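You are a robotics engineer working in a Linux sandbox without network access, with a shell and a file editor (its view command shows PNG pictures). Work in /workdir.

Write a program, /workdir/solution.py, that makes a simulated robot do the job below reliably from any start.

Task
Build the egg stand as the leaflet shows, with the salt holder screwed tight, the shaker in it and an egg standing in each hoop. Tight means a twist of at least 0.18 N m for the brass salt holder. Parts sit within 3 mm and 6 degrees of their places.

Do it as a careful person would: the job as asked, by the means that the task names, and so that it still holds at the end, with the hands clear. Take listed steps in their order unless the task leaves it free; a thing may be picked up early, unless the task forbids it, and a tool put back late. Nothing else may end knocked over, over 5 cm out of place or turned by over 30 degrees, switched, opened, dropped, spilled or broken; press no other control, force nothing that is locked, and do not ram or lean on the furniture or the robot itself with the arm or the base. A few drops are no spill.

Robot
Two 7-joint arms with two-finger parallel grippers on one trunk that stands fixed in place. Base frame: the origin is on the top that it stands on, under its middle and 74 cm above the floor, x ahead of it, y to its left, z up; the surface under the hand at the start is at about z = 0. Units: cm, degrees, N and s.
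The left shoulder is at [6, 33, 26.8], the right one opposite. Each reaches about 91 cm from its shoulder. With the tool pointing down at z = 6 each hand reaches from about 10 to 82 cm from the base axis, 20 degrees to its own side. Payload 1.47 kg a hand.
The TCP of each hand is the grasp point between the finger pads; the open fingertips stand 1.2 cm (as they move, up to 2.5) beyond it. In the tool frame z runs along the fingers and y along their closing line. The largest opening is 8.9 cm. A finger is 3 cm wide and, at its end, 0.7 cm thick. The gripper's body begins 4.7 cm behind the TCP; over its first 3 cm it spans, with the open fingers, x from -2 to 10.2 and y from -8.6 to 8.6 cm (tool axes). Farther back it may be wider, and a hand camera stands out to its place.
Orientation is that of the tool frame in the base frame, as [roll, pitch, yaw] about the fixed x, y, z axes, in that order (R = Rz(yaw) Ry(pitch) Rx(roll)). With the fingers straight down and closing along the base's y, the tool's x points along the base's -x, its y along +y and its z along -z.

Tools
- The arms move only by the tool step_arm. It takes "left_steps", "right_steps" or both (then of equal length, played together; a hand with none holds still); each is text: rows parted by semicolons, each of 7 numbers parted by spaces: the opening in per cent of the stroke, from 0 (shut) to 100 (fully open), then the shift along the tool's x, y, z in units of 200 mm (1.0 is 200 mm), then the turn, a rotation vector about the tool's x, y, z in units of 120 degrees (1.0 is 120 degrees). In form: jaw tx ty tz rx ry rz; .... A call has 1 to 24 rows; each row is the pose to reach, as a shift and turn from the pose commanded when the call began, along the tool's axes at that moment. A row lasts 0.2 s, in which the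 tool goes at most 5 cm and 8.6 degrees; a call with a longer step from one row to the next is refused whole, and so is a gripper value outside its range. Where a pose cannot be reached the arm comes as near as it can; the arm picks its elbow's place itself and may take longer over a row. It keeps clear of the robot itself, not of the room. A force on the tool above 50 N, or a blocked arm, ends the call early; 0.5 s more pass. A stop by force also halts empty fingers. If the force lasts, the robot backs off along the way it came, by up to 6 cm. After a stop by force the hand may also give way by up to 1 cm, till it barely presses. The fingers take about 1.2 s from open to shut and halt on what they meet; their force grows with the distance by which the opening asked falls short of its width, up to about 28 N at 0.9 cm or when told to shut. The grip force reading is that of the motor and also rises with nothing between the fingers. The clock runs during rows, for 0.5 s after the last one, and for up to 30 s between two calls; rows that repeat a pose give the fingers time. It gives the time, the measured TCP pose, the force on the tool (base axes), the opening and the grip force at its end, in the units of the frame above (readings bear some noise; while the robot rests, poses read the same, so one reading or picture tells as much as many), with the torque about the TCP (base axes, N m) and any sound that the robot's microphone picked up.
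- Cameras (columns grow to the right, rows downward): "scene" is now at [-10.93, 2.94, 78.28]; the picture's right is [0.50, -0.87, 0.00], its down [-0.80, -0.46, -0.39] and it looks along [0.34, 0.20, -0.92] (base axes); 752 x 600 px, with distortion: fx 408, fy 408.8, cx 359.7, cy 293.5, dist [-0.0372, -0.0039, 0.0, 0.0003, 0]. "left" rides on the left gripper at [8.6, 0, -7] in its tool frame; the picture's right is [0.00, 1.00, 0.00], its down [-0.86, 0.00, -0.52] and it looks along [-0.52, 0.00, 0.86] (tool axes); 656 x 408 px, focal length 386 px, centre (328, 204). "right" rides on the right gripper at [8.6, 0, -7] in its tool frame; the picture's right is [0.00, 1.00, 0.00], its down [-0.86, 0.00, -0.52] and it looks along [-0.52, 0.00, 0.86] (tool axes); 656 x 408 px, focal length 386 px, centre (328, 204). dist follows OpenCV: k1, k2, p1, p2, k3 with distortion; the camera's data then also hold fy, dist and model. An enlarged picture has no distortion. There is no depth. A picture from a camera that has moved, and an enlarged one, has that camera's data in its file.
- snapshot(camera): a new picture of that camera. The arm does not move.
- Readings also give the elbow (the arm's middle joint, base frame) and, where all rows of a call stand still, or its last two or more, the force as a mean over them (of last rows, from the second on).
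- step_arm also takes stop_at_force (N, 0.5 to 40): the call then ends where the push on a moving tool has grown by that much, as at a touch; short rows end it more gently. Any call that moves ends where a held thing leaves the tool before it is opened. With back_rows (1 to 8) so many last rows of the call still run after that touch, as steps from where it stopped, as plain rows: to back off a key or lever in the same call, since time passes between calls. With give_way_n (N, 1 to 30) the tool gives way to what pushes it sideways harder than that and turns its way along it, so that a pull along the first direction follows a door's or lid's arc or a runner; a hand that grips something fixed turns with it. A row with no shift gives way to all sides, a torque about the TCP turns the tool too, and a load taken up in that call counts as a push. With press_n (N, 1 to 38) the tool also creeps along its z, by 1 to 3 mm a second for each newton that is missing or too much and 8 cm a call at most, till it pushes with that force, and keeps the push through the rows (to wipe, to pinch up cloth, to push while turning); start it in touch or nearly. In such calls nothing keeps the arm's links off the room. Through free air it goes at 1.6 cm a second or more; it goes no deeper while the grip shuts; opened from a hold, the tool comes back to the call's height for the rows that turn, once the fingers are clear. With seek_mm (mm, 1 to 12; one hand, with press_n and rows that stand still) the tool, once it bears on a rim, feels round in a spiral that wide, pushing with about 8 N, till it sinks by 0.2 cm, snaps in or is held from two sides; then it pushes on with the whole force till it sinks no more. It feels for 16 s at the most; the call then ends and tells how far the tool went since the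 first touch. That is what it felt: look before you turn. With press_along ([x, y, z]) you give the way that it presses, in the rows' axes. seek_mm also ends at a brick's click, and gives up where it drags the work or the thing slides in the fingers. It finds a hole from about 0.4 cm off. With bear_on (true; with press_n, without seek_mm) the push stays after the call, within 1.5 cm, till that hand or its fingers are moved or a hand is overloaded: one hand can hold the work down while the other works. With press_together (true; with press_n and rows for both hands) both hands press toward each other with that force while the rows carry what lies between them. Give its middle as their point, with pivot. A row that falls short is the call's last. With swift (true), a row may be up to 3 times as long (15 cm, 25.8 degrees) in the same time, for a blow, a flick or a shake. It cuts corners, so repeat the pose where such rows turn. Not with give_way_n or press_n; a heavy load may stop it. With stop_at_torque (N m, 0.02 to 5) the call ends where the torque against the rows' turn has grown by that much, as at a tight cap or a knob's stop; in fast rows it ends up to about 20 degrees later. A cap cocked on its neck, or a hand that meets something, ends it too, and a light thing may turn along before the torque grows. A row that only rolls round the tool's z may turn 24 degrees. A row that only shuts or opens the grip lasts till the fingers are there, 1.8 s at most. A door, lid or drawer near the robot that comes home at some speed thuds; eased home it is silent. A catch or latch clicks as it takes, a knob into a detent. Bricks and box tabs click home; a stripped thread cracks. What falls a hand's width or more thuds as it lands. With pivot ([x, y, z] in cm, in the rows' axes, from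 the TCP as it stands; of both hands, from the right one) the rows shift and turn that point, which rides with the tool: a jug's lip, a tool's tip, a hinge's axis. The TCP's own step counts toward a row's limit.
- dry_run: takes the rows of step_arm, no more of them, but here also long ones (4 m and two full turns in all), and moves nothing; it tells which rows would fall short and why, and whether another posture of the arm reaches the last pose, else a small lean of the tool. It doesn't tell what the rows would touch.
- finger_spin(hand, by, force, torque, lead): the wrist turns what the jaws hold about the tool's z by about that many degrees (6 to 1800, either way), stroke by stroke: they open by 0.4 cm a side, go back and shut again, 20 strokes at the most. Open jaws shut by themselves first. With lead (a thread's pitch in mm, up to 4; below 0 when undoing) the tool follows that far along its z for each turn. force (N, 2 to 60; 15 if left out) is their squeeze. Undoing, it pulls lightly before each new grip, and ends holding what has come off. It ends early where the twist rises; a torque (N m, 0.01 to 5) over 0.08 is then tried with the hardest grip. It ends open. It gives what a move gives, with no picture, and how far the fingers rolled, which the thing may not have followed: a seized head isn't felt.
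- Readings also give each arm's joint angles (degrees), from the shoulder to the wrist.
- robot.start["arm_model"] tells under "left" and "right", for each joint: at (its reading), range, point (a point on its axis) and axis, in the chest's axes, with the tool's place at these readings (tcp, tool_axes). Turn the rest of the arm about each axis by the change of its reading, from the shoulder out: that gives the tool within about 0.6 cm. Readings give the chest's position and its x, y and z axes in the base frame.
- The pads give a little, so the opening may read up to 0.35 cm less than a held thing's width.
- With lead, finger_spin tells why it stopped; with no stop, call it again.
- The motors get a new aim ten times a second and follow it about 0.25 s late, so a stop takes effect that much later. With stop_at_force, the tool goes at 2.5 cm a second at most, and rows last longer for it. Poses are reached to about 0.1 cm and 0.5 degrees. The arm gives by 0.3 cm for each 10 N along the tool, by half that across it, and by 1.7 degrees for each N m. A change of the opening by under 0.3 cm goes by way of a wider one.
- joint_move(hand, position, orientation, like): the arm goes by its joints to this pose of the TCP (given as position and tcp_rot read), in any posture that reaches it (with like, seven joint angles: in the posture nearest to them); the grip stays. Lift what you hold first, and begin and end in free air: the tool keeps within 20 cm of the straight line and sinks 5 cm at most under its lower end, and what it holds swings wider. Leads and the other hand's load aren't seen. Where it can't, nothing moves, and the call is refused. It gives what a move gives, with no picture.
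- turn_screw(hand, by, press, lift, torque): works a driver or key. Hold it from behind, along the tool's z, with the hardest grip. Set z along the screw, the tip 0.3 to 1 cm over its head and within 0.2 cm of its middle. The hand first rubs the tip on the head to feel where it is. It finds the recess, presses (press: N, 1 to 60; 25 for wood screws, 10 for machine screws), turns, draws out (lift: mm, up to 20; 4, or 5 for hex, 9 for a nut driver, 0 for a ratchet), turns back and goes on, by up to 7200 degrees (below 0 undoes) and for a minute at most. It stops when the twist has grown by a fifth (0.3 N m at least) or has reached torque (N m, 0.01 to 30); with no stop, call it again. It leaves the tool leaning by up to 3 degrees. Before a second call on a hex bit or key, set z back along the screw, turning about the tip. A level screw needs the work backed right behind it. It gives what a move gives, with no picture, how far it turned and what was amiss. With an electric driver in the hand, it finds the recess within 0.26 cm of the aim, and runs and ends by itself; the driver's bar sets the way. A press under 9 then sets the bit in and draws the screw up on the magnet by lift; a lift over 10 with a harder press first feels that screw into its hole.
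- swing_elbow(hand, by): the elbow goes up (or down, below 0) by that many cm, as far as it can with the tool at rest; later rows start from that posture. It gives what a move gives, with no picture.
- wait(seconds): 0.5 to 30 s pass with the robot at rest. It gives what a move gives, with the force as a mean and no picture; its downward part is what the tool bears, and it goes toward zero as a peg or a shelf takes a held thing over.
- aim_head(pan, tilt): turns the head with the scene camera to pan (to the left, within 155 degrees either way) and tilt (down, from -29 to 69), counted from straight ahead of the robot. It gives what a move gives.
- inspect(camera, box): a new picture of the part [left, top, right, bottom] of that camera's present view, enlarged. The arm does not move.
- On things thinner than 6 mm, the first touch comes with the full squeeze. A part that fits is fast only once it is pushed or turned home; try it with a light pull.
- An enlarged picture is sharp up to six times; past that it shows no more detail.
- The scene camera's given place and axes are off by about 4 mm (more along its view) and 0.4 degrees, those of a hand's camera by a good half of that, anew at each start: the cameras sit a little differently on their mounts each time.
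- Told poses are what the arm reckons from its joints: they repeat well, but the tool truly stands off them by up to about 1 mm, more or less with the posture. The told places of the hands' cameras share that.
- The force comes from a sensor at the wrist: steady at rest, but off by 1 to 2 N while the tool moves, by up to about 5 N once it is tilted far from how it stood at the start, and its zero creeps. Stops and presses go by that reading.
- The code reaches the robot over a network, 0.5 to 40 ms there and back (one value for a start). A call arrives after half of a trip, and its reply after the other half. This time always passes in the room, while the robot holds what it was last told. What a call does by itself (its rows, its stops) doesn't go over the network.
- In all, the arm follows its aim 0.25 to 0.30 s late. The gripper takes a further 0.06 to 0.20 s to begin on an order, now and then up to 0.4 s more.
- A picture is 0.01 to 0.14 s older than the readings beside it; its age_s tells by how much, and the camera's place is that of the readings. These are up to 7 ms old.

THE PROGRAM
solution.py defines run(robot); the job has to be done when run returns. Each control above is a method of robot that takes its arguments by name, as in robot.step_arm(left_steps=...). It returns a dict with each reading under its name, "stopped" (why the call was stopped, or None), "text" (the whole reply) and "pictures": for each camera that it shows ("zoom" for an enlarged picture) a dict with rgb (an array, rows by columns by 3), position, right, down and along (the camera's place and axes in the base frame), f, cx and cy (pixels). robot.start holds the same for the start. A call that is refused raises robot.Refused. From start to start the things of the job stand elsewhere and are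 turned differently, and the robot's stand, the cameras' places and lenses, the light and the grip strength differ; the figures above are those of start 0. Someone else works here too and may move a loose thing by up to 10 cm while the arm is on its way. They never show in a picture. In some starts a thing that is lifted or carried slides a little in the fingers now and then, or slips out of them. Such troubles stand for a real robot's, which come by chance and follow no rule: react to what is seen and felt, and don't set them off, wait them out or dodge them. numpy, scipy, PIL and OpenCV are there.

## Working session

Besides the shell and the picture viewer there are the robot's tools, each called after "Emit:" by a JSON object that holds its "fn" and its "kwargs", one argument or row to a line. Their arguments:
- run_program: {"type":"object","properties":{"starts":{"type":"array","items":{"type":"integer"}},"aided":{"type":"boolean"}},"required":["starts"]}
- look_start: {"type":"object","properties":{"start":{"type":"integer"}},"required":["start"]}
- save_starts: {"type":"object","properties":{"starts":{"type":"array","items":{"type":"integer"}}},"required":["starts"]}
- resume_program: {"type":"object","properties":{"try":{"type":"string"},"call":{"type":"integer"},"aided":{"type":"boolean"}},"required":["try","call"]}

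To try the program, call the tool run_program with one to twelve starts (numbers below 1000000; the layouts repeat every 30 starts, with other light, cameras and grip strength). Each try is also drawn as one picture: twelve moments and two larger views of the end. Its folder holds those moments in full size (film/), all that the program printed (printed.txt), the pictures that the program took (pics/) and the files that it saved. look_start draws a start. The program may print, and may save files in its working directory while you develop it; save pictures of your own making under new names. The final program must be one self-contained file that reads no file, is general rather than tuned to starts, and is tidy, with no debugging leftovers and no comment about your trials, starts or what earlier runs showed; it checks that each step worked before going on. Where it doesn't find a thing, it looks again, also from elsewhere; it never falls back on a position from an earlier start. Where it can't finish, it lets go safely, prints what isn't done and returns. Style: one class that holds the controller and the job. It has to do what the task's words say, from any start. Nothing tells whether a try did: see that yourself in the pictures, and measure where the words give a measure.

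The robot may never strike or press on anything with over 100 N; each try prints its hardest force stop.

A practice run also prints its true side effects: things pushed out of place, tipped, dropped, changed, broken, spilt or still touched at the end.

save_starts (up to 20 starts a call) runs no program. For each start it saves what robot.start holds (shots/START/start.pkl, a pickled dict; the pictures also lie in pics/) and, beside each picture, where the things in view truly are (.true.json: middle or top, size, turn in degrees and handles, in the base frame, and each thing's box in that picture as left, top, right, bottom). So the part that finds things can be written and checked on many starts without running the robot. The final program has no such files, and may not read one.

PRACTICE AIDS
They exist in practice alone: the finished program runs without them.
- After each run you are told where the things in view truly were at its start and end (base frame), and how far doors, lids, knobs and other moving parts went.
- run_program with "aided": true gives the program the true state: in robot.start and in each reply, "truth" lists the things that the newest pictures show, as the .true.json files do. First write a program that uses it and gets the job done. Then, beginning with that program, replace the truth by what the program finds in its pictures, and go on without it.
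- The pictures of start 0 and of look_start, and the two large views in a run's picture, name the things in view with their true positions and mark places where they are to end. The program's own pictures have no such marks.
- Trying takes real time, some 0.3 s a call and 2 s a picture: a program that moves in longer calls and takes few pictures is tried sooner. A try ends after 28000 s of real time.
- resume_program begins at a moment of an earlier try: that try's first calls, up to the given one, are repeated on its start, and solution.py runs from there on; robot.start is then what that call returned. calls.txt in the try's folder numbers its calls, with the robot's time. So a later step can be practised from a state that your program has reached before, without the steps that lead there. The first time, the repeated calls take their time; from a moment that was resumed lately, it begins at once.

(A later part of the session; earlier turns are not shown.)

```bash
cd /workdir && cat src/d_detect.py
```

```text
# ---------------------------------------------------------------- finding things

LEAFLET_WIDTH, LEAFLET_DEPTH, LEAFLET_HEIGHT, LEAFLET_LEAN = 42.0, 19.3, 26.5, 14.1
SHOULDERS = np.array([[6.0, 33.0, 0.0], [6.0, -33.0, 0.0]])
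MAP_CELL = 0.25
MAP = np.stack(np.meshgrid(np.arange(-14, 76, MAP_CELL), np.arange(-75, 90, MAP_CELL), [0.0], indexing="ij"), -1)[:, :, 0]
COLOUR_OF = {"egg": "shell", "brass stem": "brass", "holder": "brass", "black stem": "dark", "shaker": "steel",
             "foot": "steel", "carrier": "steel"}


def ramp(x, start, end):
    return np.clip((x - start) / (end - start), 0.0, 1.0)


def disc(outer, inner=-1.0):
    """An averaging kernel on the map: a disc or a ring."""
    steps = np.arange(-int(outer / MAP_CELL), int(outer / MAP_CELL) + 1) * MAP_CELL
    radius = np.hypot(*np.meshgrid(steps, steps))
    kernel = ((radius <= outer) & (radius > inner)).astype(np.float32)
    return kernel / kernel.sum()


def chroma(view):
    """Per pixel: log red over green, log green over blue, log green."""
    level = np.log(cv2.GaussianBlur(view.rgb.astype(np.float32), (0, 0), 1.0) + 4)
    return np.stack([level[..., 0] - level[..., 1], level[..., 1] - level[..., 2], level[..., 1]], -1)


def table_colour(views):
    """The wood's chroma as one camera sees it."""
    points = MAP[::6, ::6].reshape(-1, 3)
    points = points[(points[:, 0] > 0) & (points[:, 0] < 50)]
    seen = np.concatenate([sample(chroma(v), project(v, points[in_sight(v, points)])) for v in views])
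    return np.median(seen[seen[:, 1] > np.median(seen[:, 1]) - 0.15], 0)


def paint(view, wood):
    """Adds to a view how much each pixel looks like each material."""
    red, yellow, level = np.moveaxis(chroma(view) - wood.astype(np.float32), -1, 0)
    hue = cv2.GaussianBlur(red - 0.55 * yellow, (0, 0), 1.0)
    plain = (np.abs(hue) < 0.045) & (np.abs(yellow) < 0.18)
    if plain.mean() > 0.2:
        hue -= np.median(hue[plain])
    table = ramp(np.abs(hue), 0.06, 0.03) * ramp(yellow, -0.22, -0.13) * ramp(yellow, 0.28, 0.16)
    window = (int(7.4 * view.f / view.eye[2]),) * 2
    weight, weighted = (cv2.blur(m, window) for m in (table + 1e-3, table * level))
    light = level - weighted / weight
    view.colours = {
        "table": table * ramp(light, -0.9, -0.6),
        "shell": ramp(hue, 0.025, 0.06) * ramp(hue, 0.3, 0.2) * ramp(yellow, -0.25, -0.15) * ramp(light, -1.2, -0.8),
        "brass": ramp(yellow, 0.14, 0.28) * ramp(hue, 0.06, 0.0) * ramp(red - 0.1 * yellow, -0.05, 0.02),
        "steel": ramp(yellow, -0.11, -0.22) * ramp(hue, 0.16, 0.1),
        "dark": ramp(light, -0.25, -0.6) * ramp(yellow, 0.35, 0.15) * ramp(hue, 0.15, 0.09)}


def leaflet_corners(leaflet):
    section = [(0, 0), (LEAFLET_DEPTH, 0), (LEAFLET_LEAN, LEAFLET_HEIGHT)]
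    corners = [(back, side * LEAFLET_WIDTH / 2, z) for back, z in section for side in (1, -1)]
    return leaflet.origin + np.array(corners) @ leaflet.axes.T


def seen_map(view, colour, z, leaflet=None):
    """One material's share over the map at height z, and where the view shows that map."""
    points = MAP + z * UP
    coarse = in_sight(view, points[::2, ::2]).astype(np.uint8)
    valid = cv2.resize(coarse, MAP.shape[1::-1], interpolation=cv2.INTER_NEAREST) > 0
    pixels = project(view, points)
    if leaflet is not None:
        corners = leaflet_corners(leaflet)
        if np.all((corners - view.eye) @ view.axes[:, 2] > 1.0):
            cover = np.zeros(view.size[::-1], np.float32)
            cv2.fillConvexPoly(cover, cv2.convexHull(project(view, corners).astype(np.int32)), 1.0)
            valid &= sample(cover, pixels) < 0.5
        back, side, _ = np.moveaxis((points - leaflet.origin) @ leaflet.axes, -1, 0)
        valid &= (back < 0) | (np.abs(side) > LEAFLET_WIDTH / 2)
    return sample(view.colours[colour], pixels) * valid, valid


def peaks(score, least, apart, most):
    """The highest places of a score over the map, as (score, place)."""
    top = (score >= ndimage.maximum_filter(score, int(2 * apart / MAP_CELL) + 1)) & (score > least)
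    found = []
    for value, place in sorted(zip(score[top], MAP[top]), key=lambda item: -item[0]):
        if len(found) < most and all(flat_distance(place, other) > apart for _, other in found):
            found.append((float(value), place))
    return found


def on_robot(places):
    near_arm = flat_distance(places[..., None, :], SHOULDERS).min(-1) < 6.5
    return near_arm | (flat_distance(places, np.zeros(3)) < 5.2)


def pooled_map(views, colour, z, leaflet=None):
    shares, valid = (np.array(a) for a in zip(*(seen_map(view, colour, z, leaflet) for view in views)))
    return (shares.sum(0) / valid.sum(0).clip(1)).astype(np.float32), valid.any(0)


def bare_table(views):
    """Where any view shows the table's wood, and where any view looks at all."""
    shares, valid = (np.array(a) for a in zip(*(seen_map(view, "table", 0.0) for view in views)))
    return shares.max(0), valid.any(0)


def find_leaflet(views, near):
    """The leaflet nearest to a place, found by its lower front edge and two ends."""
    bare, seen = bare_table(views)
    signed = ((0.5 - bare) * seen).astype(np.float32)
    steps = np.arange(-100, 101) * MAP_CELL
    grid = np.stack(np.meshgrid(steps, steps, [0.0], indexing="ij"), -1)[:, :, 0]
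    best = (0.0, None)
    for yaw in np.arange(-20.0, 21.0, 2.0):
        back, side, _ = np.moveaxis(grid @ turn(yaw * UP), -1, 0)
        inside = (back > 0) & (back < 3) & (np.abs(side) < LEAFLET_WIDTH / 2)
        around = (back > -2) & (back < 3) & (np.abs(side) < LEAFLET_WIDTH / 2 + 2) & ~inside
        score = cv2.filter2D(signed, -1, (inside / inside.sum() - around / around.sum()).astype(np.float32))
        for value, place in peaks(score * (flat_distance(MAP, near) < 42), 0.5, 10.0, 1):
            if value > best[0]:
                best = (value, Record(origin=place, axes=turn(yaw * UP)))
    return best[1]


def candidates(views, kind, leaflet):
    """Places on the table where the colours suggest a part of this kind, each with a yaw."""
    part, colour = PARTS[kind], COLOUR_OF[kind]
    if kind == "foot":
        share, _ = pooled_map(views, colour, 0.5, leaflet)
        score = cv2.filter2D(share, -1, disc(6.4)) - cv2.filter2D(share, -1, disc(8.2, 7.1))
        return [(place, 0.0) for _, place in peaks(score * ~on_robot(MAP), 0.35, 6.0, 3)]
    if kind == "carrier":
        share, _ = pooled_map(views, colour, HOOP_HEIGHT, leaflet)
        hoop = cv2.filter2D(share, -1, disc(HOOP_OUTER, HOOP_INNER)) - cv2.filter2D(share, -1, disc(1.3))
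        yaws = np.arange(0.0, 60.0, 3.0)
        scores = np.array([np.mean([np.roll(hoop, -np.round(p[:2] / MAP_CELL).astype(int), (0, 1))
                                    for p in HOOP_PLACES @ turn(yaw * UP).T], 0) for yaw in yaws])
        return [(place, yaws[scores[(slice(None), *map_cell(place))].argmax()])
                for _, place in peaks(scores.max(0), 0.15, 6.0, 2)]
    found = []
    for view in views:
        share, valid = seen_map(view, colour, part.height / 2, leaflet)
        score = (cv2.filter2D(share, -1, disc(0.9 * part.radius))
                 - cv2.filter2D(share, -1, disc(2 * part.radius + 0.8, 1.4 * part.radius + 0.4)))
        found += peaks(score * valid * ~on_robot(MAP), 0.3, part.radius, 8 if kind == "egg" else 4)
    places = []
    for _, place in sorted(found, key=lambda item: -item[0]):
        if all(flat_distance(place, other) > 0.8 * part.radius for other in places):
            places.append(place)
    return [(place, 0.0) for place in places[:20 if kind == "egg" else 8]]


def map_cell(places):
    cells = np.round((places[..., :2] - MAP[0, 0, :2]) / MAP_CELL).astype(int)
    return tuple(np.moveaxis(cells.clip(0, np.array(MAP.shape[:2]) - 1), -1, 0))


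def middle_of(thing):
    return thing.origin + thing.axes[:, 2] * PARTS[thing.kind].height / 2


def tilt_of(thing):
    return float(angle_between(thing.axes[:, 2], UP))


def outline(thing, eye, count=32):
    """Points all round a thing's outline as seen from eye, and the outward direction at each."""
    r, h = PARTS[thing.kind].bodies[0].profile.T
    ways = heading(np.arange(25) * 15.0 + 7.0) @ shortest_turn(UP, middle_of(thing) - eye).T
    local = ways @ thing.axes
    corner = np.argmax(np.outer(flat_distance(local, np.zeros(3)), r) + np.outer(local[:, 2], h), 1)
    points = thing.origin + (unit(local * [1, 1, 0]) * r[corner, None] + UP * h[corner, None]) @ thing.axes.T
    gone = np.append(0.0, np.cumsum(np.linalg.norm(np.diff(points + 0.4 * ways, axis=0), axis=1)))
    even = np.linspace(0.0, gone[-1], count, endpoint=False)
    return (np.stack([np.interp(even, gone, column) for column in a.T], 1) for a in (points, ways))


def probes(view, thing):
    """Pixels inside a thing's outline and pixels just outside it; None if it is mostly out of sight."""
    if thing.kind == "carrier":
        ring, tops = heading(np.arange(12) * 30.0), HOOP_PLACES[:, None] + HOOP_HEIGHT * UP
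        inner, outer = (thing.origin + (tops + radius * ring).reshape(-1, 3) @ thing.axes.T
                        for radius in ((HOOP_INNER + HOOP_OUTER) / 2, HOOP_INNER - 0.6))
    else:
        points, ways = outline(thing, view.eye)
        inner, outer = np.concatenate([points - 0.35 * ways, (points[::2] + points.mean(0)) / 2]), points + 0.45 * ways
    shown = [in_sight(view, points) for points in (inner, outer)]
    if shown[0].mean() < (0.2 if len(view.blocked_by) else 0.5) or shown[1].mean() < 0.2:
        return None
    return project(view, inner[shown[0]]), project(view, outer[shown[1]])


def likeness(views, thing, shifts=np.zeros((1, 3)), apart=True):
    """How well the colours bear a thing out (0 to 1), for each shift of it; apart, they must end at its outline."""
    scores = []
    for view in views:
        pixels, share = probes(view, thing), view.colours[COLOUR_OF[thing.kind]]
        if pixels is not None:
            moves = (project(view, middle_of(thing) + shifts) - project(view, middle_of(thing)))[:, None]
            inside, around = (sample(share, p + moves).mean(1) for p in pixels)
            scores.append(inside - apart * around)
    return np.mean(scores, 0).clip(0) if scores else np.zeros(len(shifts))


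def moved(thing, shift=np.zeros(3), twist=np.zeros(3)):
    """A thing turned about its middle by a rotation vector, and shifted."""
    middle, rotation = middle_of(thing), turn(twist)
    return Record(**{**vars(thing), "origin": middle + shift + rotation @ (thing.origin - middle), "axes": rotation @ thing.axes})


def flipped(thing):
    return moved(thing, twist=180.0 * thing.axes[:, 0])


def resting_poses(kind, place, yaw):
    """The ways a part can rest with its middle over a place: standing first, then lying or upside down."""
    part = PARTS[kind]
    poses = [(turn(yaw * UP), part.height / 2)]
    if kind not in ("foot", "carrier"):
        lean = {"egg": 93.0}.get(kind, 90.0)
        ways = np.arange(0.0, 180.0 if "stem" in kind else 360.0, 30.0)
        poses += [(turn(way * UP) @ turn([0.0, lean, 0.0]), part.radius) for way in ways]
    if kind == "holder":
        poses.append((turn([180.0, 0.0, 0.0]), part.height / 2))
    return [Record(kind=kind, origin=np.array([*place[:2], z]) - axes[:, 2] * part.height / 2, axes=axes)
            for axes, z in poses]


def settle(views, thing, reach, free=False):
    """Fits a resting thing to the views and scores it; it keeps its height and lean unless free."""
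    part = PARTS[thing.kind]
    spin = 10.0 if thing.kind == "carrier" or 5.0 < tilt_of(thing) < 175.0 else 0.0
    spread = [1.0, 1.0, 0.5, 20.0, 20.0, 20.0] if free else [1.0, 1.0, 0.08, 0.0, 0.0, spin]
    origin, axes, support = fit_shape(views, part.bodies, thing.origin, thing.axes, spread, reach,
                                      pivot=part.height / 2)
    seen = Record(kind=thing.kind, origin=origin, axes=axes, support=support, studied=False)
    seen.score = math.sqrt(support) * float(likeness(views, seen)[0])
    return seen


def locate(views, poses, span=1.5):
    """The best fit among some poses of a part, each slid over the table by up to span; None if none shows."""
    steps = np.linspace(-span, span, 13)
    shifts = np.stack(np.meshgrid(steps, steps, [0.0]), -1).reshape(-1, 3)
    scores = np.array([likeness(views, pose, shifts) for pose in poses])
    scores[0] += 0.05
    order = [i for i in np.argsort(-scores.max(1))[:3] if scores[i].max() > max(0.3, scores.max() - 0.15)]
    fits = {i: settle(views, moved(poses[i], shifts[scores[i].argmax()]), 0.2 + span / 6) for i in order}
    return fits[max(fits, key=lambda i: fits[i].score + 0.05 * (i == 0))] if fits else None


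def examine(views, thing):
    """The pose of a thing that may lean any way, from close views."""
    leans = [turn(way * UP) @ turn([0.0, lean, 0.0]) for lean in (35.0, 65.0, 90.0, 120.0, 150.0) for way in range(0, 360, 45)]
    middle, half = middle_of(thing), PARTS[thing.kind].height / 2
    poses = [thing] + [Record(kind=thing.kind, origin=middle - half * axes[:, 2], axes=axes) for axes in [np.eye(3)] + leans]
    shifts = np.stack(np.meshgrid(*[np.linspace(-1.2, 1.2, 7)] * 3), -1).reshape(-1, 3)
    scores = np.array([likeness(views, pose, shifts) for pose in poses])
    starts = [thing] + [moved(poses[i], shifts[scores[i].argmax()]) for i in np.argsort(-scores.max(1))[:3]]
    best = max((settle(views, pose, 0.6, free=True) for pose in starts), key=lambda fit: fit.score)
    if thing.kind != "carrier":
        both = [settle(views, pose, 0.3, free=True) for pose in (best, flipped(best))]
        best = max(both, key=lambda fit: sum(settle([view], fit, 0.15, free=True).score for view in views))
    return flipped(best) if "stem" in thing.kind and tilt_of(best) > 90.0 else best


def blank_out(view, things):
    """Takes some things' pixels out of a view's colours."""
    for thing in things:
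        points, ways = outline(thing, view.eye)
        if np.all((points - view.eye) @ view.axes[:, 2] > 1.0):
            for share in view.colours.values():
                cv2.fillConvexPoly(share, project(view, points + 0.3 * ways).astype(np.int32), 0.0)


def recognise(views, kind, place, yaw):
    """The best resting pose of this kind of part near a place; None if the views deny it."""
    poses, showing, denials = resting_poses(kind, place, yaw), [], 0
    for view in views:
        pixels = probes(view, poses[0])
        if pixels is not None:
            share, table = (sample(view.colours[colour], pixels[0]).mean() for colour in (COLOUR_OF[kind], "table"))
            showing += [(share, view)] * bool(share > 0.25)
            denials += table > 0.85 and share < 0.1
    if denials >= len(showing):
        return None
    return locate([view for _, view in sorted(showing, key=lambda item: -item[0])[:3]], poses)


def overlap(a, b):
    """Whether two sightings claim the same room."""
    room = sum(min(PARTS[thing.kind].radius, 2.2) for thing in (a, b))
    return flat_distance(middle_of(a), middle_of(b)) < 0.8 * room


def find_things(views, kinds, leaflet):
    """All likely parts of these kinds in painted views, the surest first. Those far from the leaflet count less."""
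    found = [recognise(views, kind, place, yaw) for kind in kinds for place, yaw in candidates(views, kind, leaflet)]
    found, things = [thing for thing in found if thing is not None], []
    for thing in found if leaflet is not None else ():
        thing.score *= ramp(abs((middle_of(thing) - leaflet.origin) @ leaflet.axes[:, 1]), 62.0, 48.0)
    for thing in sorted(found, key=lambda thing: -thing.score):
        if thing.score > 0.25 and not any(overlap(thing, other) for other in things):
            things.append(thing)
    return things
```

```bash
cd /workdir && cat dev/lib.py dev/t9.py dev/log.py; cat dev/sum.py
```

```text
import glob,json,sys,pickle,os
src=''.join(open(f).read() for f in sorted(glob.glob('/workdir/src/[a-e]_*.py')))
exec(compile(src,'lib_src','exec'))
np.set_printoptions(precision=3,suppress=True,linewidth=170)
def loadpic(path):
    d=json.load(open(path[:-4]+'.json')); d={k:(np.array(v) if isinstance(v,list) else v) for k,v in d.items()}
    d['rgb']=cv2.imread(path)[...,::-1].copy(); return d
def loadview(path,width=8.89,mount=np.zeros(6)):
    p=loadpic(path); A=np.stack([p[k] for k in ('right','down','along')],1); R=Rotation.from_matrix(A@CAMERA_AXES.T).as_matrix()
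    return make_view(p,p['position']-R@CAMERA_PLACE,R,width,mount)
def draw(view,items,img=None,spacing=5):
    im=(255*(view.rgb/255)**0.75).astype(np.uint8).copy() if img is None else img
    for bodies,o,A in items:
        e=visible_edges(view,bodies,o,A,spacing)
        for u,v in e.pixels: cv2.circle(im,(int(round(u*8)),int(round(v*8))),6,(0,255,0),-1,cv2.LINE_AA,3)
    return im
def sheet(ims,cols,path='/workdir/view/a.png',sc=1.0):
    ims=[cv2.resize(i,None,fx=sc,fy=sc,interpolation=cv2.INTER_AREA) for i in ims] if sc!=1 else ims
    h=max(i.shape[0] for i in ims); w=max(i.shape[1] for i in ims); n=-(-len(ims)//cols)
    W=np.zeros((n*h,cols*w,3),np.uint8)
    for k,i in enumerate(ims): W[k//cols*h:k//cols*h+i.shape[0],k%cols*w:k%cols*w+i.shape[1]]=i
    cv2.imwrite(path,W[...,::-1])
NAMES={'egg stand foot':'foot','short brass stem':'brass stem','egg carrier':'carrier','long black stem':'black stem','brass salt holder':'holder','blue salt shaker':'shaker','boiled egg':'egg'}
def surveys(pat='runs/*/survey.pkl'):
    for f in sorted(glob.glob('/workdir/'+pat)):
        d=pickle.load(open(f,'rb')); s=int(f.split('start')[-1].split('/')[0]); T=[]
        for t in d['truth']:
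            if not any(u['name']==t['name'] and flat_distance(u['centre'],t['centre'])<1 for u in T): T.append(t)
        vs=[]
        for v in d['views']:
            w=make_view(v['pic'],np.array(v['tcp']),Rotation.from_euler('xyz',v['rot'],degrees=True).as_matrix(),8.89,np.zeros(6)); w.hand=v['hand']; w.q=v['q']; vs.append(w)
        yield s,vs,T,d
def shots(run):
    out=[]
    for d in pickle.load(open(glob.glob(f'/workdir/runs/{run}*/shots.pkl')[0],'rb')):
        v=make_view(d['pic'],d['tcp'],d['tool'],d['width'],d['mount']); v.d=Record(**d)
        for k in ('held','stand'):
            if d[k]: setattr(v.d,k,Record(**d[k]))
        v.d.fitted=[Record(**t) for t in d['fitted']]; v.d.loose=[Record(**t) for t in d['loose']]
        out.append(v)
    return out
def crop(view,items,at,rad,size=420,gamma=0.7,spacing=4):
    c=project(view,np.array(at,float)); r=rad*view.f/np.linalg.norm(at-view.eye); k=size/2/r
    M=np.array([[k,0,size/2-k*c[0]],[0,k,size/2-k*c[1]]])
    im=cv2.warpAffine((255*(view.rgb/255)**gamma).astype(np.uint8),M,(size,size),flags=cv2.INTER_CUBIC)
    for bodies,o,A in items:
        e=visible_edges(view,bodies,o,A,spacing)
        for u,v in e.pixels@M[:,:2].T+M[:,2]: cv2.circle(im,(int(round(u*8)),int(round(v*8))),7,(0,255,0),-1,cv2.LINE_AA,3)
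    return im
def thing_from(t):
    k=NAMES[t['name']]; A=turn(t['yaw']*UP)
    if t['tilt']>5: A=turn(t['yaw']*UP)@turn([0,t['tilt'],0.])
    off=t['tilt']>5 or t['centre'][2]>3.1 and k=='egg'
    return Record(kind=k,axes=A,origin=np.array(t['centre'])*[1,1,1 if off else 0]-(A[:,2]*PARTS[k].height/2 if off else 0))
def calibrated(only=()):
    for s,vs,T,d in surveys():
        if only and s not in only: continue
        path=f'/tmp/mount{s}.pkl'
        if os.path.exists(path): M=pickle.load(open(path,'rb'))
        else:
            th=[thing_from(t) for t in T if t['name'] in NAMES and t['tilt']<5]
            B=[Record(**{**vars(b),'at':t.origin+t.axes@b.at}) for t in th for b in PARTS[t.kind].bodies]; M={}
            for h in HANDS:
                M[h]=np.zeros(6)
                for reach in (1.0,0.4): fit_shape([v for v in vs if v.hand==h],B,np.zeros(3),np.eye(3),[0.03]*3+[0]*3,reach,mount=M[h])
            pickle.dump(M,open(path,'wb'))
        for h in HANDS:
            w=table_colour([v for v in vs if v.hand==h])
            for v in vs:
                if v.hand==h: paint(v,w); set_mount(v,M[h])
        yield s,vs,T,d
# close-up scores of things about to be picked
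exec(open('/workdir/dev/lib.py').read())
for run in sys.argv[1:]:
  for v in shots(run):
    if v.d.by!='fetch': continue
    paint(v,v.d.wood)
    T=[t for t in v.d.truth if t['name'] in NAMES and NAMES[t['name']]!='foot' and t['centre'][2]<3.5]
    t=min(T,key=lambda t:flat_distance(t['centre'],v.tcp)); th=thing_from(t)
    s=locate([v],[th])
    print(run,v.d.n,th.kind,None if s is None else f'sup {s.support:.2f} like {likeness([v],s)[0]:.2f} inside {likeness([v],s,apart=False)[0]:.2f} score {s.score:.2f}')


# ======== development wrapper
import pickle, time, traceback, copy
np.set_printoptions(precision=2, suppress=True, linewidth=200)
NAMES={'egg stand foot':'foot','short brass stem':'brass stem','egg carrier':'carrier','long black stem':'black stem','brass salt holder':'holder','blue salt shaker':'shaker','boiled egg':'egg'}
import builtins
LOG=[]
def print(*a): LOG.append(' '.join(str(x) for x in a))
def brief(t): return None if t is None else dict(kind=t.kind,origin=np.array(t.origin),axes=np.array(t.axes))
class Spy:
    def __init__(s,robot): s.r=robot; s.start=robot.start; s.Refused=robot.Refused; s.truth=None; s.pic=None; s.n=0; s.all={}; s.last=dict(robot.start)
    def __getattr__(s,name):
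        def f(**kw):
            s.n+=1
            try: r=getattr(s.r,name)(**kw)
            except s.Refused as e: print(s.n,'REFUSED',name,e,np.round(kw.get('like',0)),np.round(kw.get('position',0)),'from',s.last.get(kw.get('hand','left')+'_joint angles'),s.last.get(kw.get('hand','left')+'_position')); raise
            s.last.update(r)
            if name in('snapshot','inspect'):
                s.truth=r.get('truth'); s.pic=list(r['pictures'].values())[0]
                for t in s.truth or []: s.all[(t['name'],tuple(t['centre']))]=t
            elif name=='dry_run':
                if 'fall short' in r['text']: print(s.n,'DRY',r['text'][:300])
            else:
                h=s.h=kw.get('hand') or ('left' if 'left_steps' in kw else 'right' if 'right_steps' in kw else s.h)
                lim={k:v for k,v in kw.items() if k not in('hand','left_steps','right_steps','position','orientation','like')}
                if name!='joint_move' or r['stopped']:
                    print(f"   {s.n} t{r['time']:.0f} {name} {h[0]} {lim or ''} p{r[h+'_position']} F{r.get(h+'_mean force') or r[h+'_force']} M{r[h+'_moment']} w{r[h+'_width']} g{r[h+'_finger_force']} {(r['stopped'] or '')[:95]}")
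                if name=='joint_move':
                    d=np.abs(np.array(r[h+'_joint angles'])-kw['like']).max()
                    if d>8 and abs(kw['like'][1])>8: print(s.n,'POSTURE',np.round(kw['like']),r[h+'_joint angles'])
                extra=[l for l in r['text'].split('\n') if not l.startswith(('left_','right_','time','chest','head','truth','['))and l.strip()]
                if extra and (name not in('step_arm','joint_move') or any('sound' in l or ' hear' in l for l in extra)): print('      >',' | '.join(extra)[:500])
            return r
        return f
class Dev(EggStandBuilder):
    shots=[]
    def picture(s,arm,*a,**k):
        v=super().picture(arm,*a,**k)
        import sys
        s.shots.append(dict(n=s.robot.n,by=sys._getframe(1).f_code.co_name,pic=s.robot.pic,tcp=v.tcp,tool=v.tool,width=v.width,hand=arm.name,mount=arm.mount.copy(),wood=arm.wood,
            truth=s.robot.truth,held=brief(arm.held),stand=brief(s.stand),fitted=[brief(t) for t in s.fitted],loose=[brief(t) for t in s.loose],leaflet=s.leaflet and vars(s.leaflet)))
        return v
    def versus(s,thing):
        m=middle_of(thing); T=[t for t in s.robot.truth or [] if NAMES.get(t['name'])==thing.kind]
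        out=f'{thing.kind} {m} tilt {tilt_of(thing):.1f}'
        if not T: return out
        t=min(T,key=lambda t:np.linalg.norm(m-t['centre'])); return out+f" err {m-t['centre']} truetilt {t['tilt']}"
    def calibrate(s,arm):
        r=super().calibrate(arm); print('calib',arm.name,arm.mount,r,s.versus(s.stand)); return r
    def sight(s,view,plan):
        try: r=super().sight(view,plan)
        except RuntimeError: print('SIGHT refuted',s.versus(plan.thing)); raise
        t=plan.thing; print('sight',r,s.versus(t),f'sup {t.support:.2f} score {t.score:.2f}'); return r
    def study(s,thing):
        super().study(thing); print('STUDY',s.versus(thing),f'score {thing.score:.2f}')
    def check_grip(s,arm,view):
        b=copy.deepcopy(arm.held); r=super().check_grip(arm,view)
        if arm.held is not None: print('grip',s.versus(from_frame(arm.held,view.tcp,view.tool)),'moved',middle_of(arm.held)-middle_of(b),f'turned {angle_between(arm.held.axes[:,2],b.axes[:,2]):.1f}',r)
        return r
    def check_height(s,arm,view):
        b=copy.deepcopy(arm.held); super().check_height(arm,view); print('HEIGHT',s.versus(from_frame(arm.held,view.tcp,view.tool)),'moved',middle_of(arm.held)-middle_of(b))
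    def fit_stand(s,views,origin):
        r=super().fit_stand(views,origin); print('stand',s.versus(s.stand),f'yaw {bearing(s.stand.axes[:,0]):.1f}',r,[(t['name'][:9],t['tilt'],t['yaw']) for t in s.robot.truth or [] if NAMES.get(t['name']) in('foot','carrier') and flat_distance(t['centre'],s.stand.origin)<2]); return r
    def review(s,views,kind,spot):
        n=len(s.fitted); r=super().review(views,kind,spot); print('review' if len(s.fitted)>n else 'REVIEW-BAD',len(views),s.versus(r),f'sup {r.support:.2f} score {r.score:.2f}'); return r
    def choose(s,kind):
        t=time.process_time(); plan=super().choose(kind); thing=plan.thing
        print(f'PICK {thing.kind} {thing.origin} {plan.arm.name} cost {plan.cost:.1f} tilt {np.degrees(np.arcsin(plan.tool[2,0])):.0f} yaw {bearing(plan.tool[:,1])-90:.0f} q {np.round(plan.posture)} cpu {time.process_time()-t:.1f} call {s.robot.n}')
        return plan
    def carry(s,arm,seats):
        r=super().carry(arm,seats); tool=s.pose(arm)[1]
        print('CARRY',r and r[0].place,'table' if seats[0].spot is None else '',f'tilt {np.degrees(np.arcsin(tool[2,0])):.0f} yaw {bearing(tool[:,1])-90:.0f} call {s.robot.n}'); return r
    def look_again(s,kind):
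        print('LOOK AGAIN',s.doubt,'call',s.robot.n); super().look_again(kind)
    def find_way(s,arm,goal):
        r=super().find_way(arm,goal)
        if r is None: print('NO WAY',arm.name,s.reading(arm,'joint angles'),np.round(goal))
        return r
    def note_things(s,*a,**k):
        super().note_things(*a,**k)
        print('noted',' | '.join(f'{t.kind[:5]} {middle_of(t)[0]:.0f},{middle_of(t)[1]:.0f} {t.score:.2f}'+(f' t{tilt_of(t):.0f}' if tilt_of(t)>1 else '') for t in s.loose))
def run(robot):
    d=Dev(Spy(robot))
    try: d.build()
    except Exception: print(traceback.format_exc())
    finally:
        builtins.print('\n'.join(l[:200] for l in LOG if l.startswith(('Setback','Giving','Not fitted','The ','Traceback')))[-900:])
        print('end t',d.now['time'],'cpu',time.process_time()); pickle.dump(d.shots,open('shots.pkl','wb')); open('log.txt','w').write('\n'.join(LOG)+'\n')
import sys,glob,re,pickle,numpy as np
for d in sorted(sum([glob.glob(f'/workdir/runs/{a}*') for a in sys.argv[1:]],[])):
    try: L=open(d+'/log.txt').read().split('\n')
    except FileNotFoundError: continue
    out=[]; kind=''
    for l in L:
        if l.startswith('PICK'):
            kind=l.split('[')[0][5:].strip(); c=float(re.search(r'cost ([\d.]+)',l)[1])
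            if c>6: out.append(re.sub(r' q \[.*\]','',l))
        elif l.startswith(('Setback','Giving','Not fit','LOOK','STUDY','SIGHT','REVIEW-BAD','HEIGHT','Traceback','CARRY None')) or 'REFUSED' in l[:14] or 'DRY' in l[:9] or ('CARRY' in l and 'table' in l): out.append(l[:170])
        elif l.startswith('grip'):
            m=np.array(re.search(r'moved \[(.*?)\]',l)[1].split(),float); e=re.search(r'err \[(.*?)\]',l); t=float(re.search(r'turned ([\d.]+)',l)[1])
            tt=re.search(r'tilt ([\d.]+) err.*truetilt (\d+)',l)
            if np.abs(m).max()>0.25 or t>3 or l.endswith('False') or (e and np.abs(np.array(e[1].split(),float)).max()>0.32) or (tt and abs(float(tt[1])-float(tt[2]))>3): out.append(l[:170])
        elif l.startswith(('sight','review')):
            if float(re.search(r'score ([\d.]+)',l)[1])<0.56 or l.startswith('sight False'): out.append(l[:170])
        elif l.startswith('stand'):
            e=re.search(r'err \[(.*?)\]',l)
            if ' False ' in l or (e and np.abs(np.array(e[1].split(),float)).max()>0.35): out.append(l[:170])
        elif l.startswith('   ') and ('stopped' in l or 'left the tool' in l) and not re.search(r"force': [235]\.0",l) and 'finger_spin' not in l and 'fingers rolled' not in l: out.append(kind+' '+l.strip()[:150])
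        elif l.startswith('      >') and ('sound' in l or ' hear' in l): out.append(kind+' '+l.strip()[:150])
    S=pickle.load(open(d+'/shots.pkl','rb')); last={}
    for s in S[-4:]:
        for t in s['truth'] or []:
            if t['centre'][2]>3.6: last[t['name'][-6:],round(t['centre'][0]/2),round(t['centre'][1]/2)]=t['tilt']
    roll=sum(float(x) for l in L for x in re.findall(r'fingers rolled: ([\d.]+)',l))
    print('==',d.split('/')[-1],L[-2][:40],'roll',roll,'tilts',[v for k,v in last.items() if 'egg' in k[0]],'other',max([v for k,v in last.items() if 'egg' not in k[0] and 'aflet' not in k[0]],default=None),'noway',sum(l.startswith('NO WAY') for l in L))
    for l in out[:int(__import__('os').environ.get('N',14))]: print('  ',re.sub(r' +',' ',l))
```

```bash
cd /workdir && cat src/g_job.py
```

```text
# ---------------------------------------------------------------- the job

# The parts in the leaflet's order: where their undersides go, in the foot's frame, and the height they come in at.
SPOTS = {"brass stem": [2.2 * UP], "carrier": [5.6 * UP], "black stem": [7.4 * UP], "holder": [12.0 * UP],
         "shaker": [13.7 * UP], "egg": list(HOOP_PLACES + 4.85 * UP)}
ON_ROD = ("brass stem", "carrier", "black stem", "holder")
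HOVER = {**dict.fromkeys(ON_ROD, ROD_TOP + 3.0), "shaker": 18.0, "egg": 11.5}
THREAD_PITCH_MM, THREAD_START, TIGHT = 1.25, 12.65, 0.28
TALL, CLUTTER = 27.0, 2.7
GIVE = 0.02
SURVEY_HEIGHT = 47.0
SURVEY = {"left": [(42, 48, -90), (12, 60, -90), (42, 18, -90), (18, 14, -60)],
          "right": [(18, -12, 60), (42, -6, 90), (40, -36, 90)]}
SWIVELS = np.array([0.0, 35.0, -35.0, 70.0, -70.0])


class EggStandBuilder:
    """Drives the two arms, one at a time, and builds the stand. A step that fails raises RuntimeError."""

    def __init__(self, robot):
        self.robot = robot
        self.now = dict(robot.start)
        chest = np.array(self.now["chest position"], float)
        self.arms = [Record(name=hand, chain=arm_chain(self.now["arm_model"][hand], chest), mount=np.zeros(6), wood=None,
                            opening=FULL_OPENING, aim=None, held=None, puts=0, way_out=[], parked=False) for hand in HANDS]
        self.leaflet = None
        self.stand = None
        self.fitted = []        # parts on the stand, in the foot's frame
        self.loose = []         # parts still to be fitted
        self.tight = False
        self.doubt = None       # a place that needs another look
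        self.refuted = []       # sightings that a close look did not bear out
        self.shunned = []       # tool poses that did not work out
        self.surveys = 0
        self.tall = np.zeros(MAP.shape[:2], bool)
        self.to_tall = np.zeros(MAP.shape[:2])
        self.to_clutter = np.zeros(MAP.shape[:2])

    # ------------------------------------------------------------ moving

    def call(self, arm, control, **arguments):
        """Uses one control of the robot and checks that nothing slipped; gives why it stopped early, or None."""
        reply = getattr(self.robot, control)(**arguments)
        self.now.update(reply)
        if arm.held is not None and self.reading(arm, "width") < arm.opening + 0.12:
            lost, arm.held, arm.aim = from_frame(arm.held, *self.pose(arm)), None, None
            self.doubt = lost.origin
            raise RuntimeError(f"the {lost.kind} slipped out of the fingers")
        return reply["stopped"]

    def reading(self, arm, name):
        return np.array(self.now[f"{arm.name}_{name}"], float)

    def pose(self, arm):
        axes = Rotation.from_euler("xyz", self.reading(arm, "tcp_rot"), degrees=True).as_matrix()
        return self.reading(arm, "position"), axes

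    def felt(self, arm):
        """The force on a resting tool."""
        self.call(arm, "wait", seconds=0.5)
        return self.reading(arm, "mean force")

    def other(self, arm):
        return self.arms[arm is self.arms[0]]

    def aim(self, arm):
        """The pose last commanded, or the measured one where the arm did not get there."""
        tcp, tool = self.pose(arm)
        if arm.aim is None or np.linalg.norm(arm.aim[0] - tcp) > 0.5 or np.trace(arm.aim[1].T @ tool) < 2.998:
            arm.aim = (tcp, tool)
        return arm.aim

    def rows(self, arm, places, tool, step):
        """Rows for straight moves through places, turning to tool on the first leg; and the pose of each."""
        start, axes = self.aim(arm)
        twist = np.zeros(3) if tool is None else Rotation.from_matrix(axes.T @ tool).as_rotvec(degrees=True)
        rows = [np.zeros(6)]
        for place in np.atleast_2d(places):
            leg = np.concatenate([axes.T @ (place - start), twist]) - rows[-1]
            count = max(1, math.ceil(max(np.linalg.norm(leg[:3]) / step, np.linalg.norm(leg[3:]) / 5)))
            rows += list(rows[-1] + np.linspace(0, leg, count + 1)[1:])
        jaw = 100 * arm.opening / FULL_OPENING
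        texts = [" ".join(f"{v:.6f}" for v in (jaw, *row[:3] / 20, *row[3:] / 120)) for row in rows[1:]]
        return texts, [(start + axes @ row[:3], axes @ turn(row[3:])) for row in rows[1:]]

    def glide(self, arm, places, tool=None, step=2.0, **limits):
        """Moves in straight lines through places; tells whether it got there without a stop."""
        for place in np.atleast_2d(places):
            while True:
                rows, poses = self.rows(arm, place, tool, step)
                stopped = self.call(arm, "step_arm", **{f"{arm.name}_steps": "; ".join(rows[:24])}, **limits)
                arm.aim = None if stopped else poses[:24][-1]
                if stopped or np.linalg.norm(self.pose(arm)[0] - arm.aim[0]) > 1.0:
                    return False
                if len(rows) <= 24:
                    break
        return True

    def set_jaws(self, arm, opening):
        arm.opening = min(opening, FULL_OPENING)
        row = f"{100 * arm.opening / FULL_OPENING:.5f} 0 0 0 0 0 0"
        self.call(arm, "step_arm", **{f"{arm.name}_steps": "; ".join([row] * 3)})

    def can_glide(self, arm, places, tool):
        rows = "; ".join(self.rows(arm, places, tool, 4.0)[0])
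        return "fall short" not in self.robot.dry_run(**{f"{arm.name}_steps": rows})["text"]

    def withdraw(self, arm):
        """Goes back up the way that the hand came down."""
        while arm.way_out:
            if arm.way_out[0][2] > self.pose(arm)[0][2]:
                self.glide(arm, arm.way_out[0])
            del arm.way_out[0]

    # ------------------------------------------------------------ keeping clear

    def on_stand(self):
        return [from_frame(thing, self.stand.origin, self.stand.axes) for thing in self.fitted]

    def things(self):
        return self.loose + ([] if self.stand is None else [self.stand] + self.on_stand())

    def room_gap(self, arm, balls, ignore=None):
        """Least distance from the balls of each pose to all that stands about, the other arm included."""
        columns = robot_columns() + [c for thing in self.things() if thing is not ignore for c in thing_columns(thing)]
        gap = column_gap(balls, columns)
        if self.leaflet is not None:
            gap = np.minimum(gap, leaflet_gap(balls, self.leaflet) - 1.0)
        cells, z, radius = map_cell(balls), balls[..., 2], balls[..., 3]
        tall = np.hypot(self.to_tall[cells], (z - TALL).clip(0)) - radius
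        low = np.minimum(np.hypot(self.to_clutter[cells], (z - CLUTTER).clip(0)), z - 0.3) - radius
        other = self.other(arm)
        tcp, tool, joints, _ = forward(other.chain, self.reading(other, "joint angles"))
        other_arm = np.concatenate([link_balls(joints), placed(BODY_BALLS[8:], tcp, tool)], 1)
        return np.min([gap, tall.min(1), np.where(radius > 0.9, low, 99.0).min(1), gap_between(balls, other_arm) - 2.0], 0)

    def arm_gap(self, arm, postures):
        """Least distance from the links to the room, and from the hand to its own upper arm."""
        tcp, tool, joints, _ = forward(arm.chain, postures)
        links = link_balls(joints)
        own = gap_between(np.concatenate([placed(BODY_BALLS[8:], tcp, tool), links[:, -1:]], 1), links[:, :3])
        return np.minimum(self.room_gap(arm, links[:, 3:]), own)

    def rate(self, arm, paths, tools, opening, ignore=None):
        """The cost of each straight path of the tool (inf if it can't be done), and the best posture to begin it."""
        count, stops = paths.shape[:2]
        balls = placed(hand_balls(opening), paths.reshape(-1, 3), np.repeat(tools, stops, 0))
        gap = self.room_gap(arm, balls, ignore).reshape(count, stops).min(1)
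        costs, postures = np.full(count, np.inf), np.zeros((count, 7))
        free = np.flatnonzero(gap > 0.0)
        if len(free) == 0:
            return costs, postures
        index, swivel = np.repeat(free, len(SWIVELS)), np.tile(SWIVELS, len(free))
        first, good = postures_for(arm.chain, paths[index, 0], tools[index], swivel)
        last, also = inverse(arm.chain, paths[index, -1], tools[index], first, rounds=10)
        link_gap = np.minimum(self.arm_gap(arm, first), self.arm_gap(arm, last))
        room = np.minimum(joint_room(arm.chain, first), joint_room(arm.chain, last))
        stretch = np.maximum(first[:, 3], last[:, 3])
        cost = (0.5 / (gap[index].clip(0, 2.0) + 0.1) + ramp(link_gap, 5.0, 0.0) + 2 * ramp(room, 25.0, 3.0)
                + 2 * ramp(stretch, 135.0, 165.0) + np.abs(swivel) / 140
                + np.abs(first - self.reading(arm, "joint angles")).max(1) / 900)
        cost[~good | ~also | (link_gap < 0.0) | (room < 3.0) | (np.abs(last - first).max(1) > 60.0)] = np.inf
        best = cost.reshape(-1, len(SWIVELS)).argmin(1) + len(SWIVELS) * np.arange(len(free))
        costs[free], postures[free] = cost[best], first[best]
        for name, tcp, tool in self.shunned:
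            near = (np.linalg.norm(paths[:, -1] - tcp, axis=1) < 3.0) & (np.einsum("nij,ij->n", tools, tool) > 2.85)
            costs += 3.0 * near * (name == arm.name)
        return costs, postures

    def way_is_clear(self, arm, way):
        """Whether the arm keeps clear while its joints go evenly through these postures."""
        legs = [np.linspace(a, b, 2 + int(np.abs(b - a) @ [0.6, 0.6, 0.4, 0.5, 0.2, 0.2, 0.1])) for a, b in zip(way, way[1:])]
        postures = np.concatenate(legs)
        tcp, tool, _, _ = forward(arm.chain, postures)
        balls = hand_balls(float(self.reading(arm, "width")))
        if arm.held is not None:
            balls = np.concatenate([balls, thing_balls(arm.held)])
        balls = placed(balls, tcp, tool)
        gap = np.minimum(self.room_gap(arm, balls), self.arm_gap(arm, postures) + 1.0)
        gone = np.append(0.0, np.cumsum(np.linalg.norm(np.diff(balls[..., :3], axis=0), axis=-1).max(1)))
        wanted = np.minimum(np.minimum(gap[0], 1.5) + 0.05 * gone, np.minimum(gap[-1], 1.5) + 0.05 * (gone[-1] - gone))
        return bool(np.all(gap > np.minimum(wanted - 0.3, 2.0)))

    def find_way(self, arm, goal):
        """Postures that lead to goal, as low and direct as is clear; None if there is no way."""
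        start = self.reading(arm, "joint angles")
        if self.way_is_clear(arm, [start, goal]):
            return [start, goal]
        ends = []
        for posture in (start, goal):
            tcp, tool, _, _ = forward(arm.chain, posture)
            out = unit((tcp - arm.chain.points[0]) * [1, 1, 0])
            shifts = [(0, 5), (0, 11), (0, 18), (0, 27), (8, 3), (8, 12), (-8, 12), (-8, 22), (12, 27), (-16, 30)]
            places = np.concatenate([tcp + a * out + z * UP for a, z in shifts])
            raised, reached = inverse(arm.chain, places, np.repeat(tool, len(places), 0), np.tile(posture, (len(places), 1)))
            usable = reached & (joint_room(arm.chain, raised) > 2.0)
            ends.append([(0.0, [])] + [(math.hypot(*shift), [q]) for shift, q, ok in zip(shifts, raised, usable)
                                       if ok and self.way_is_clear(arm, [posture, q])])
        ways = sorted(((a + b, up + down) for a, up in ends[0] for b, down in ends[1]), key=lambda way: way[0])
        for folded in (False, True):
            for _, vias in ways:
                way = [start] + vias + [goal]
                if folded and len(vias) == 2:
                    way[2:2] = [np.array([via[0], 0, 0, 110, 0, 70, via[6]]) for via in vias]
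                if (len(vias) == 2 or not folded) and self.way_is_clear(arm, way):
                    return way
        return None

    def travel(self, arm, goal, tcp, tool):
        """Goes by the joints to a pose, in the posture goal; tells whether it got there."""
        way = self.find_way(arm, goal)
        if way is None:
            return False
        arm.parked = False
        postures = np.concatenate([np.linspace(a, b, 2 + int(np.abs(b - a)[:6].max() / 60))[1:] for a, b in zip(way, way[1:])])
        places, frames, _, _ = forward(arm.chain, postures)
        places[-1], frames[-1] = tcp, tool
        for place, frame, posture in zip(places, frames, postures):
            try:
                if self.call(arm, "joint_move", hand=arm.name, position=place.tolist(), like=posture.tolist(),
                             orientation=Rotation.from_matrix(frame).as_euler("xyz", degrees=True).tolist()):
                    arm.aim = None
                    return False
            except self.robot.Refused:
                return False
            arm.aim = (place, frame)
        return True

    def go_to_any(self, arm, tcps, tools, costs, postures):
        """Goes to the cheapest of some rated poses that it can; gives its index, or None if none is reached."""
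        costs = costs.copy()
        for _ in range(5):
            best = int(np.argmin(costs))
            if not np.isfinite(costs[best]):
                break
            if self.travel(arm, postures[best], tcps[best], tools[best]):
                return best
            costs += 3.0 * (np.abs(postures - postures[best]).max(1) < 35.0)
            costs[best] = np.inf
        return None

    def reach_any(self, arm, tcps, tools, extra):
        costs, postures = self.rate(arm, tcps[:, None], tools, float(self.reading(arm, "width")))
        return self.go_to_any(arm, tcps, tools, costs + extra, postures)

    def park(self, arm):
        """Takes an arm out of the way, high up at its own side."""
        if not arm.parked:
            side = SIDE[arm.name]
            places = np.array([[21.0, side * 75, 40.0], [26.0, side * 70, 44.0], [18.0, side * 68, 48.0]])
            if self.reach_any(arm, places, tool_axes(side * np.array([-20.0, -40.0, -90.0])), np.array([0, 2, 3])) is None:
                raise RuntimeError(f"the {arm.name} arm finds no way out")
            arm.parked = True
```

```bash
cd /workdir && python3 dev/t9.py 014_start0 014_start1 014_start2 014_start3 014_start5 014_start7 016_start4 016_start6 016_start8 016_start9 016_start10 016_start12 016_start13 016_start14 016_start15 016_start16 016_start17 016_start18 > /tmp/t9.txt; wc -l /tmp/t9.txt; grep None /tmp/t9.txt; awk '$NF!="None" && $NF<0.62' /tmp/t9.txt; echo; awk '$NF!="None"{for(i=1;i<=NF;i++) if($i=="sup" && $(i+1)<0.75) print}' /tmp/t9.txt
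```

```text
59 /tmp/t9.txt
014_start5 278 egg sup 0.23 like 0.55 inside 0.77 score 0.26

014_start5 278 egg sup 0.23 like 0.55 inside 0.77 score 0.26Traceback (most recent call last):
  File "/workdir/dev/t9.py", line 8, in <module>
    t=min(T,key=lambda t:flat_distance(t['centre'],v.tcp)); th=thing_from(t)
ValueError: min() iterable argument is empty
```

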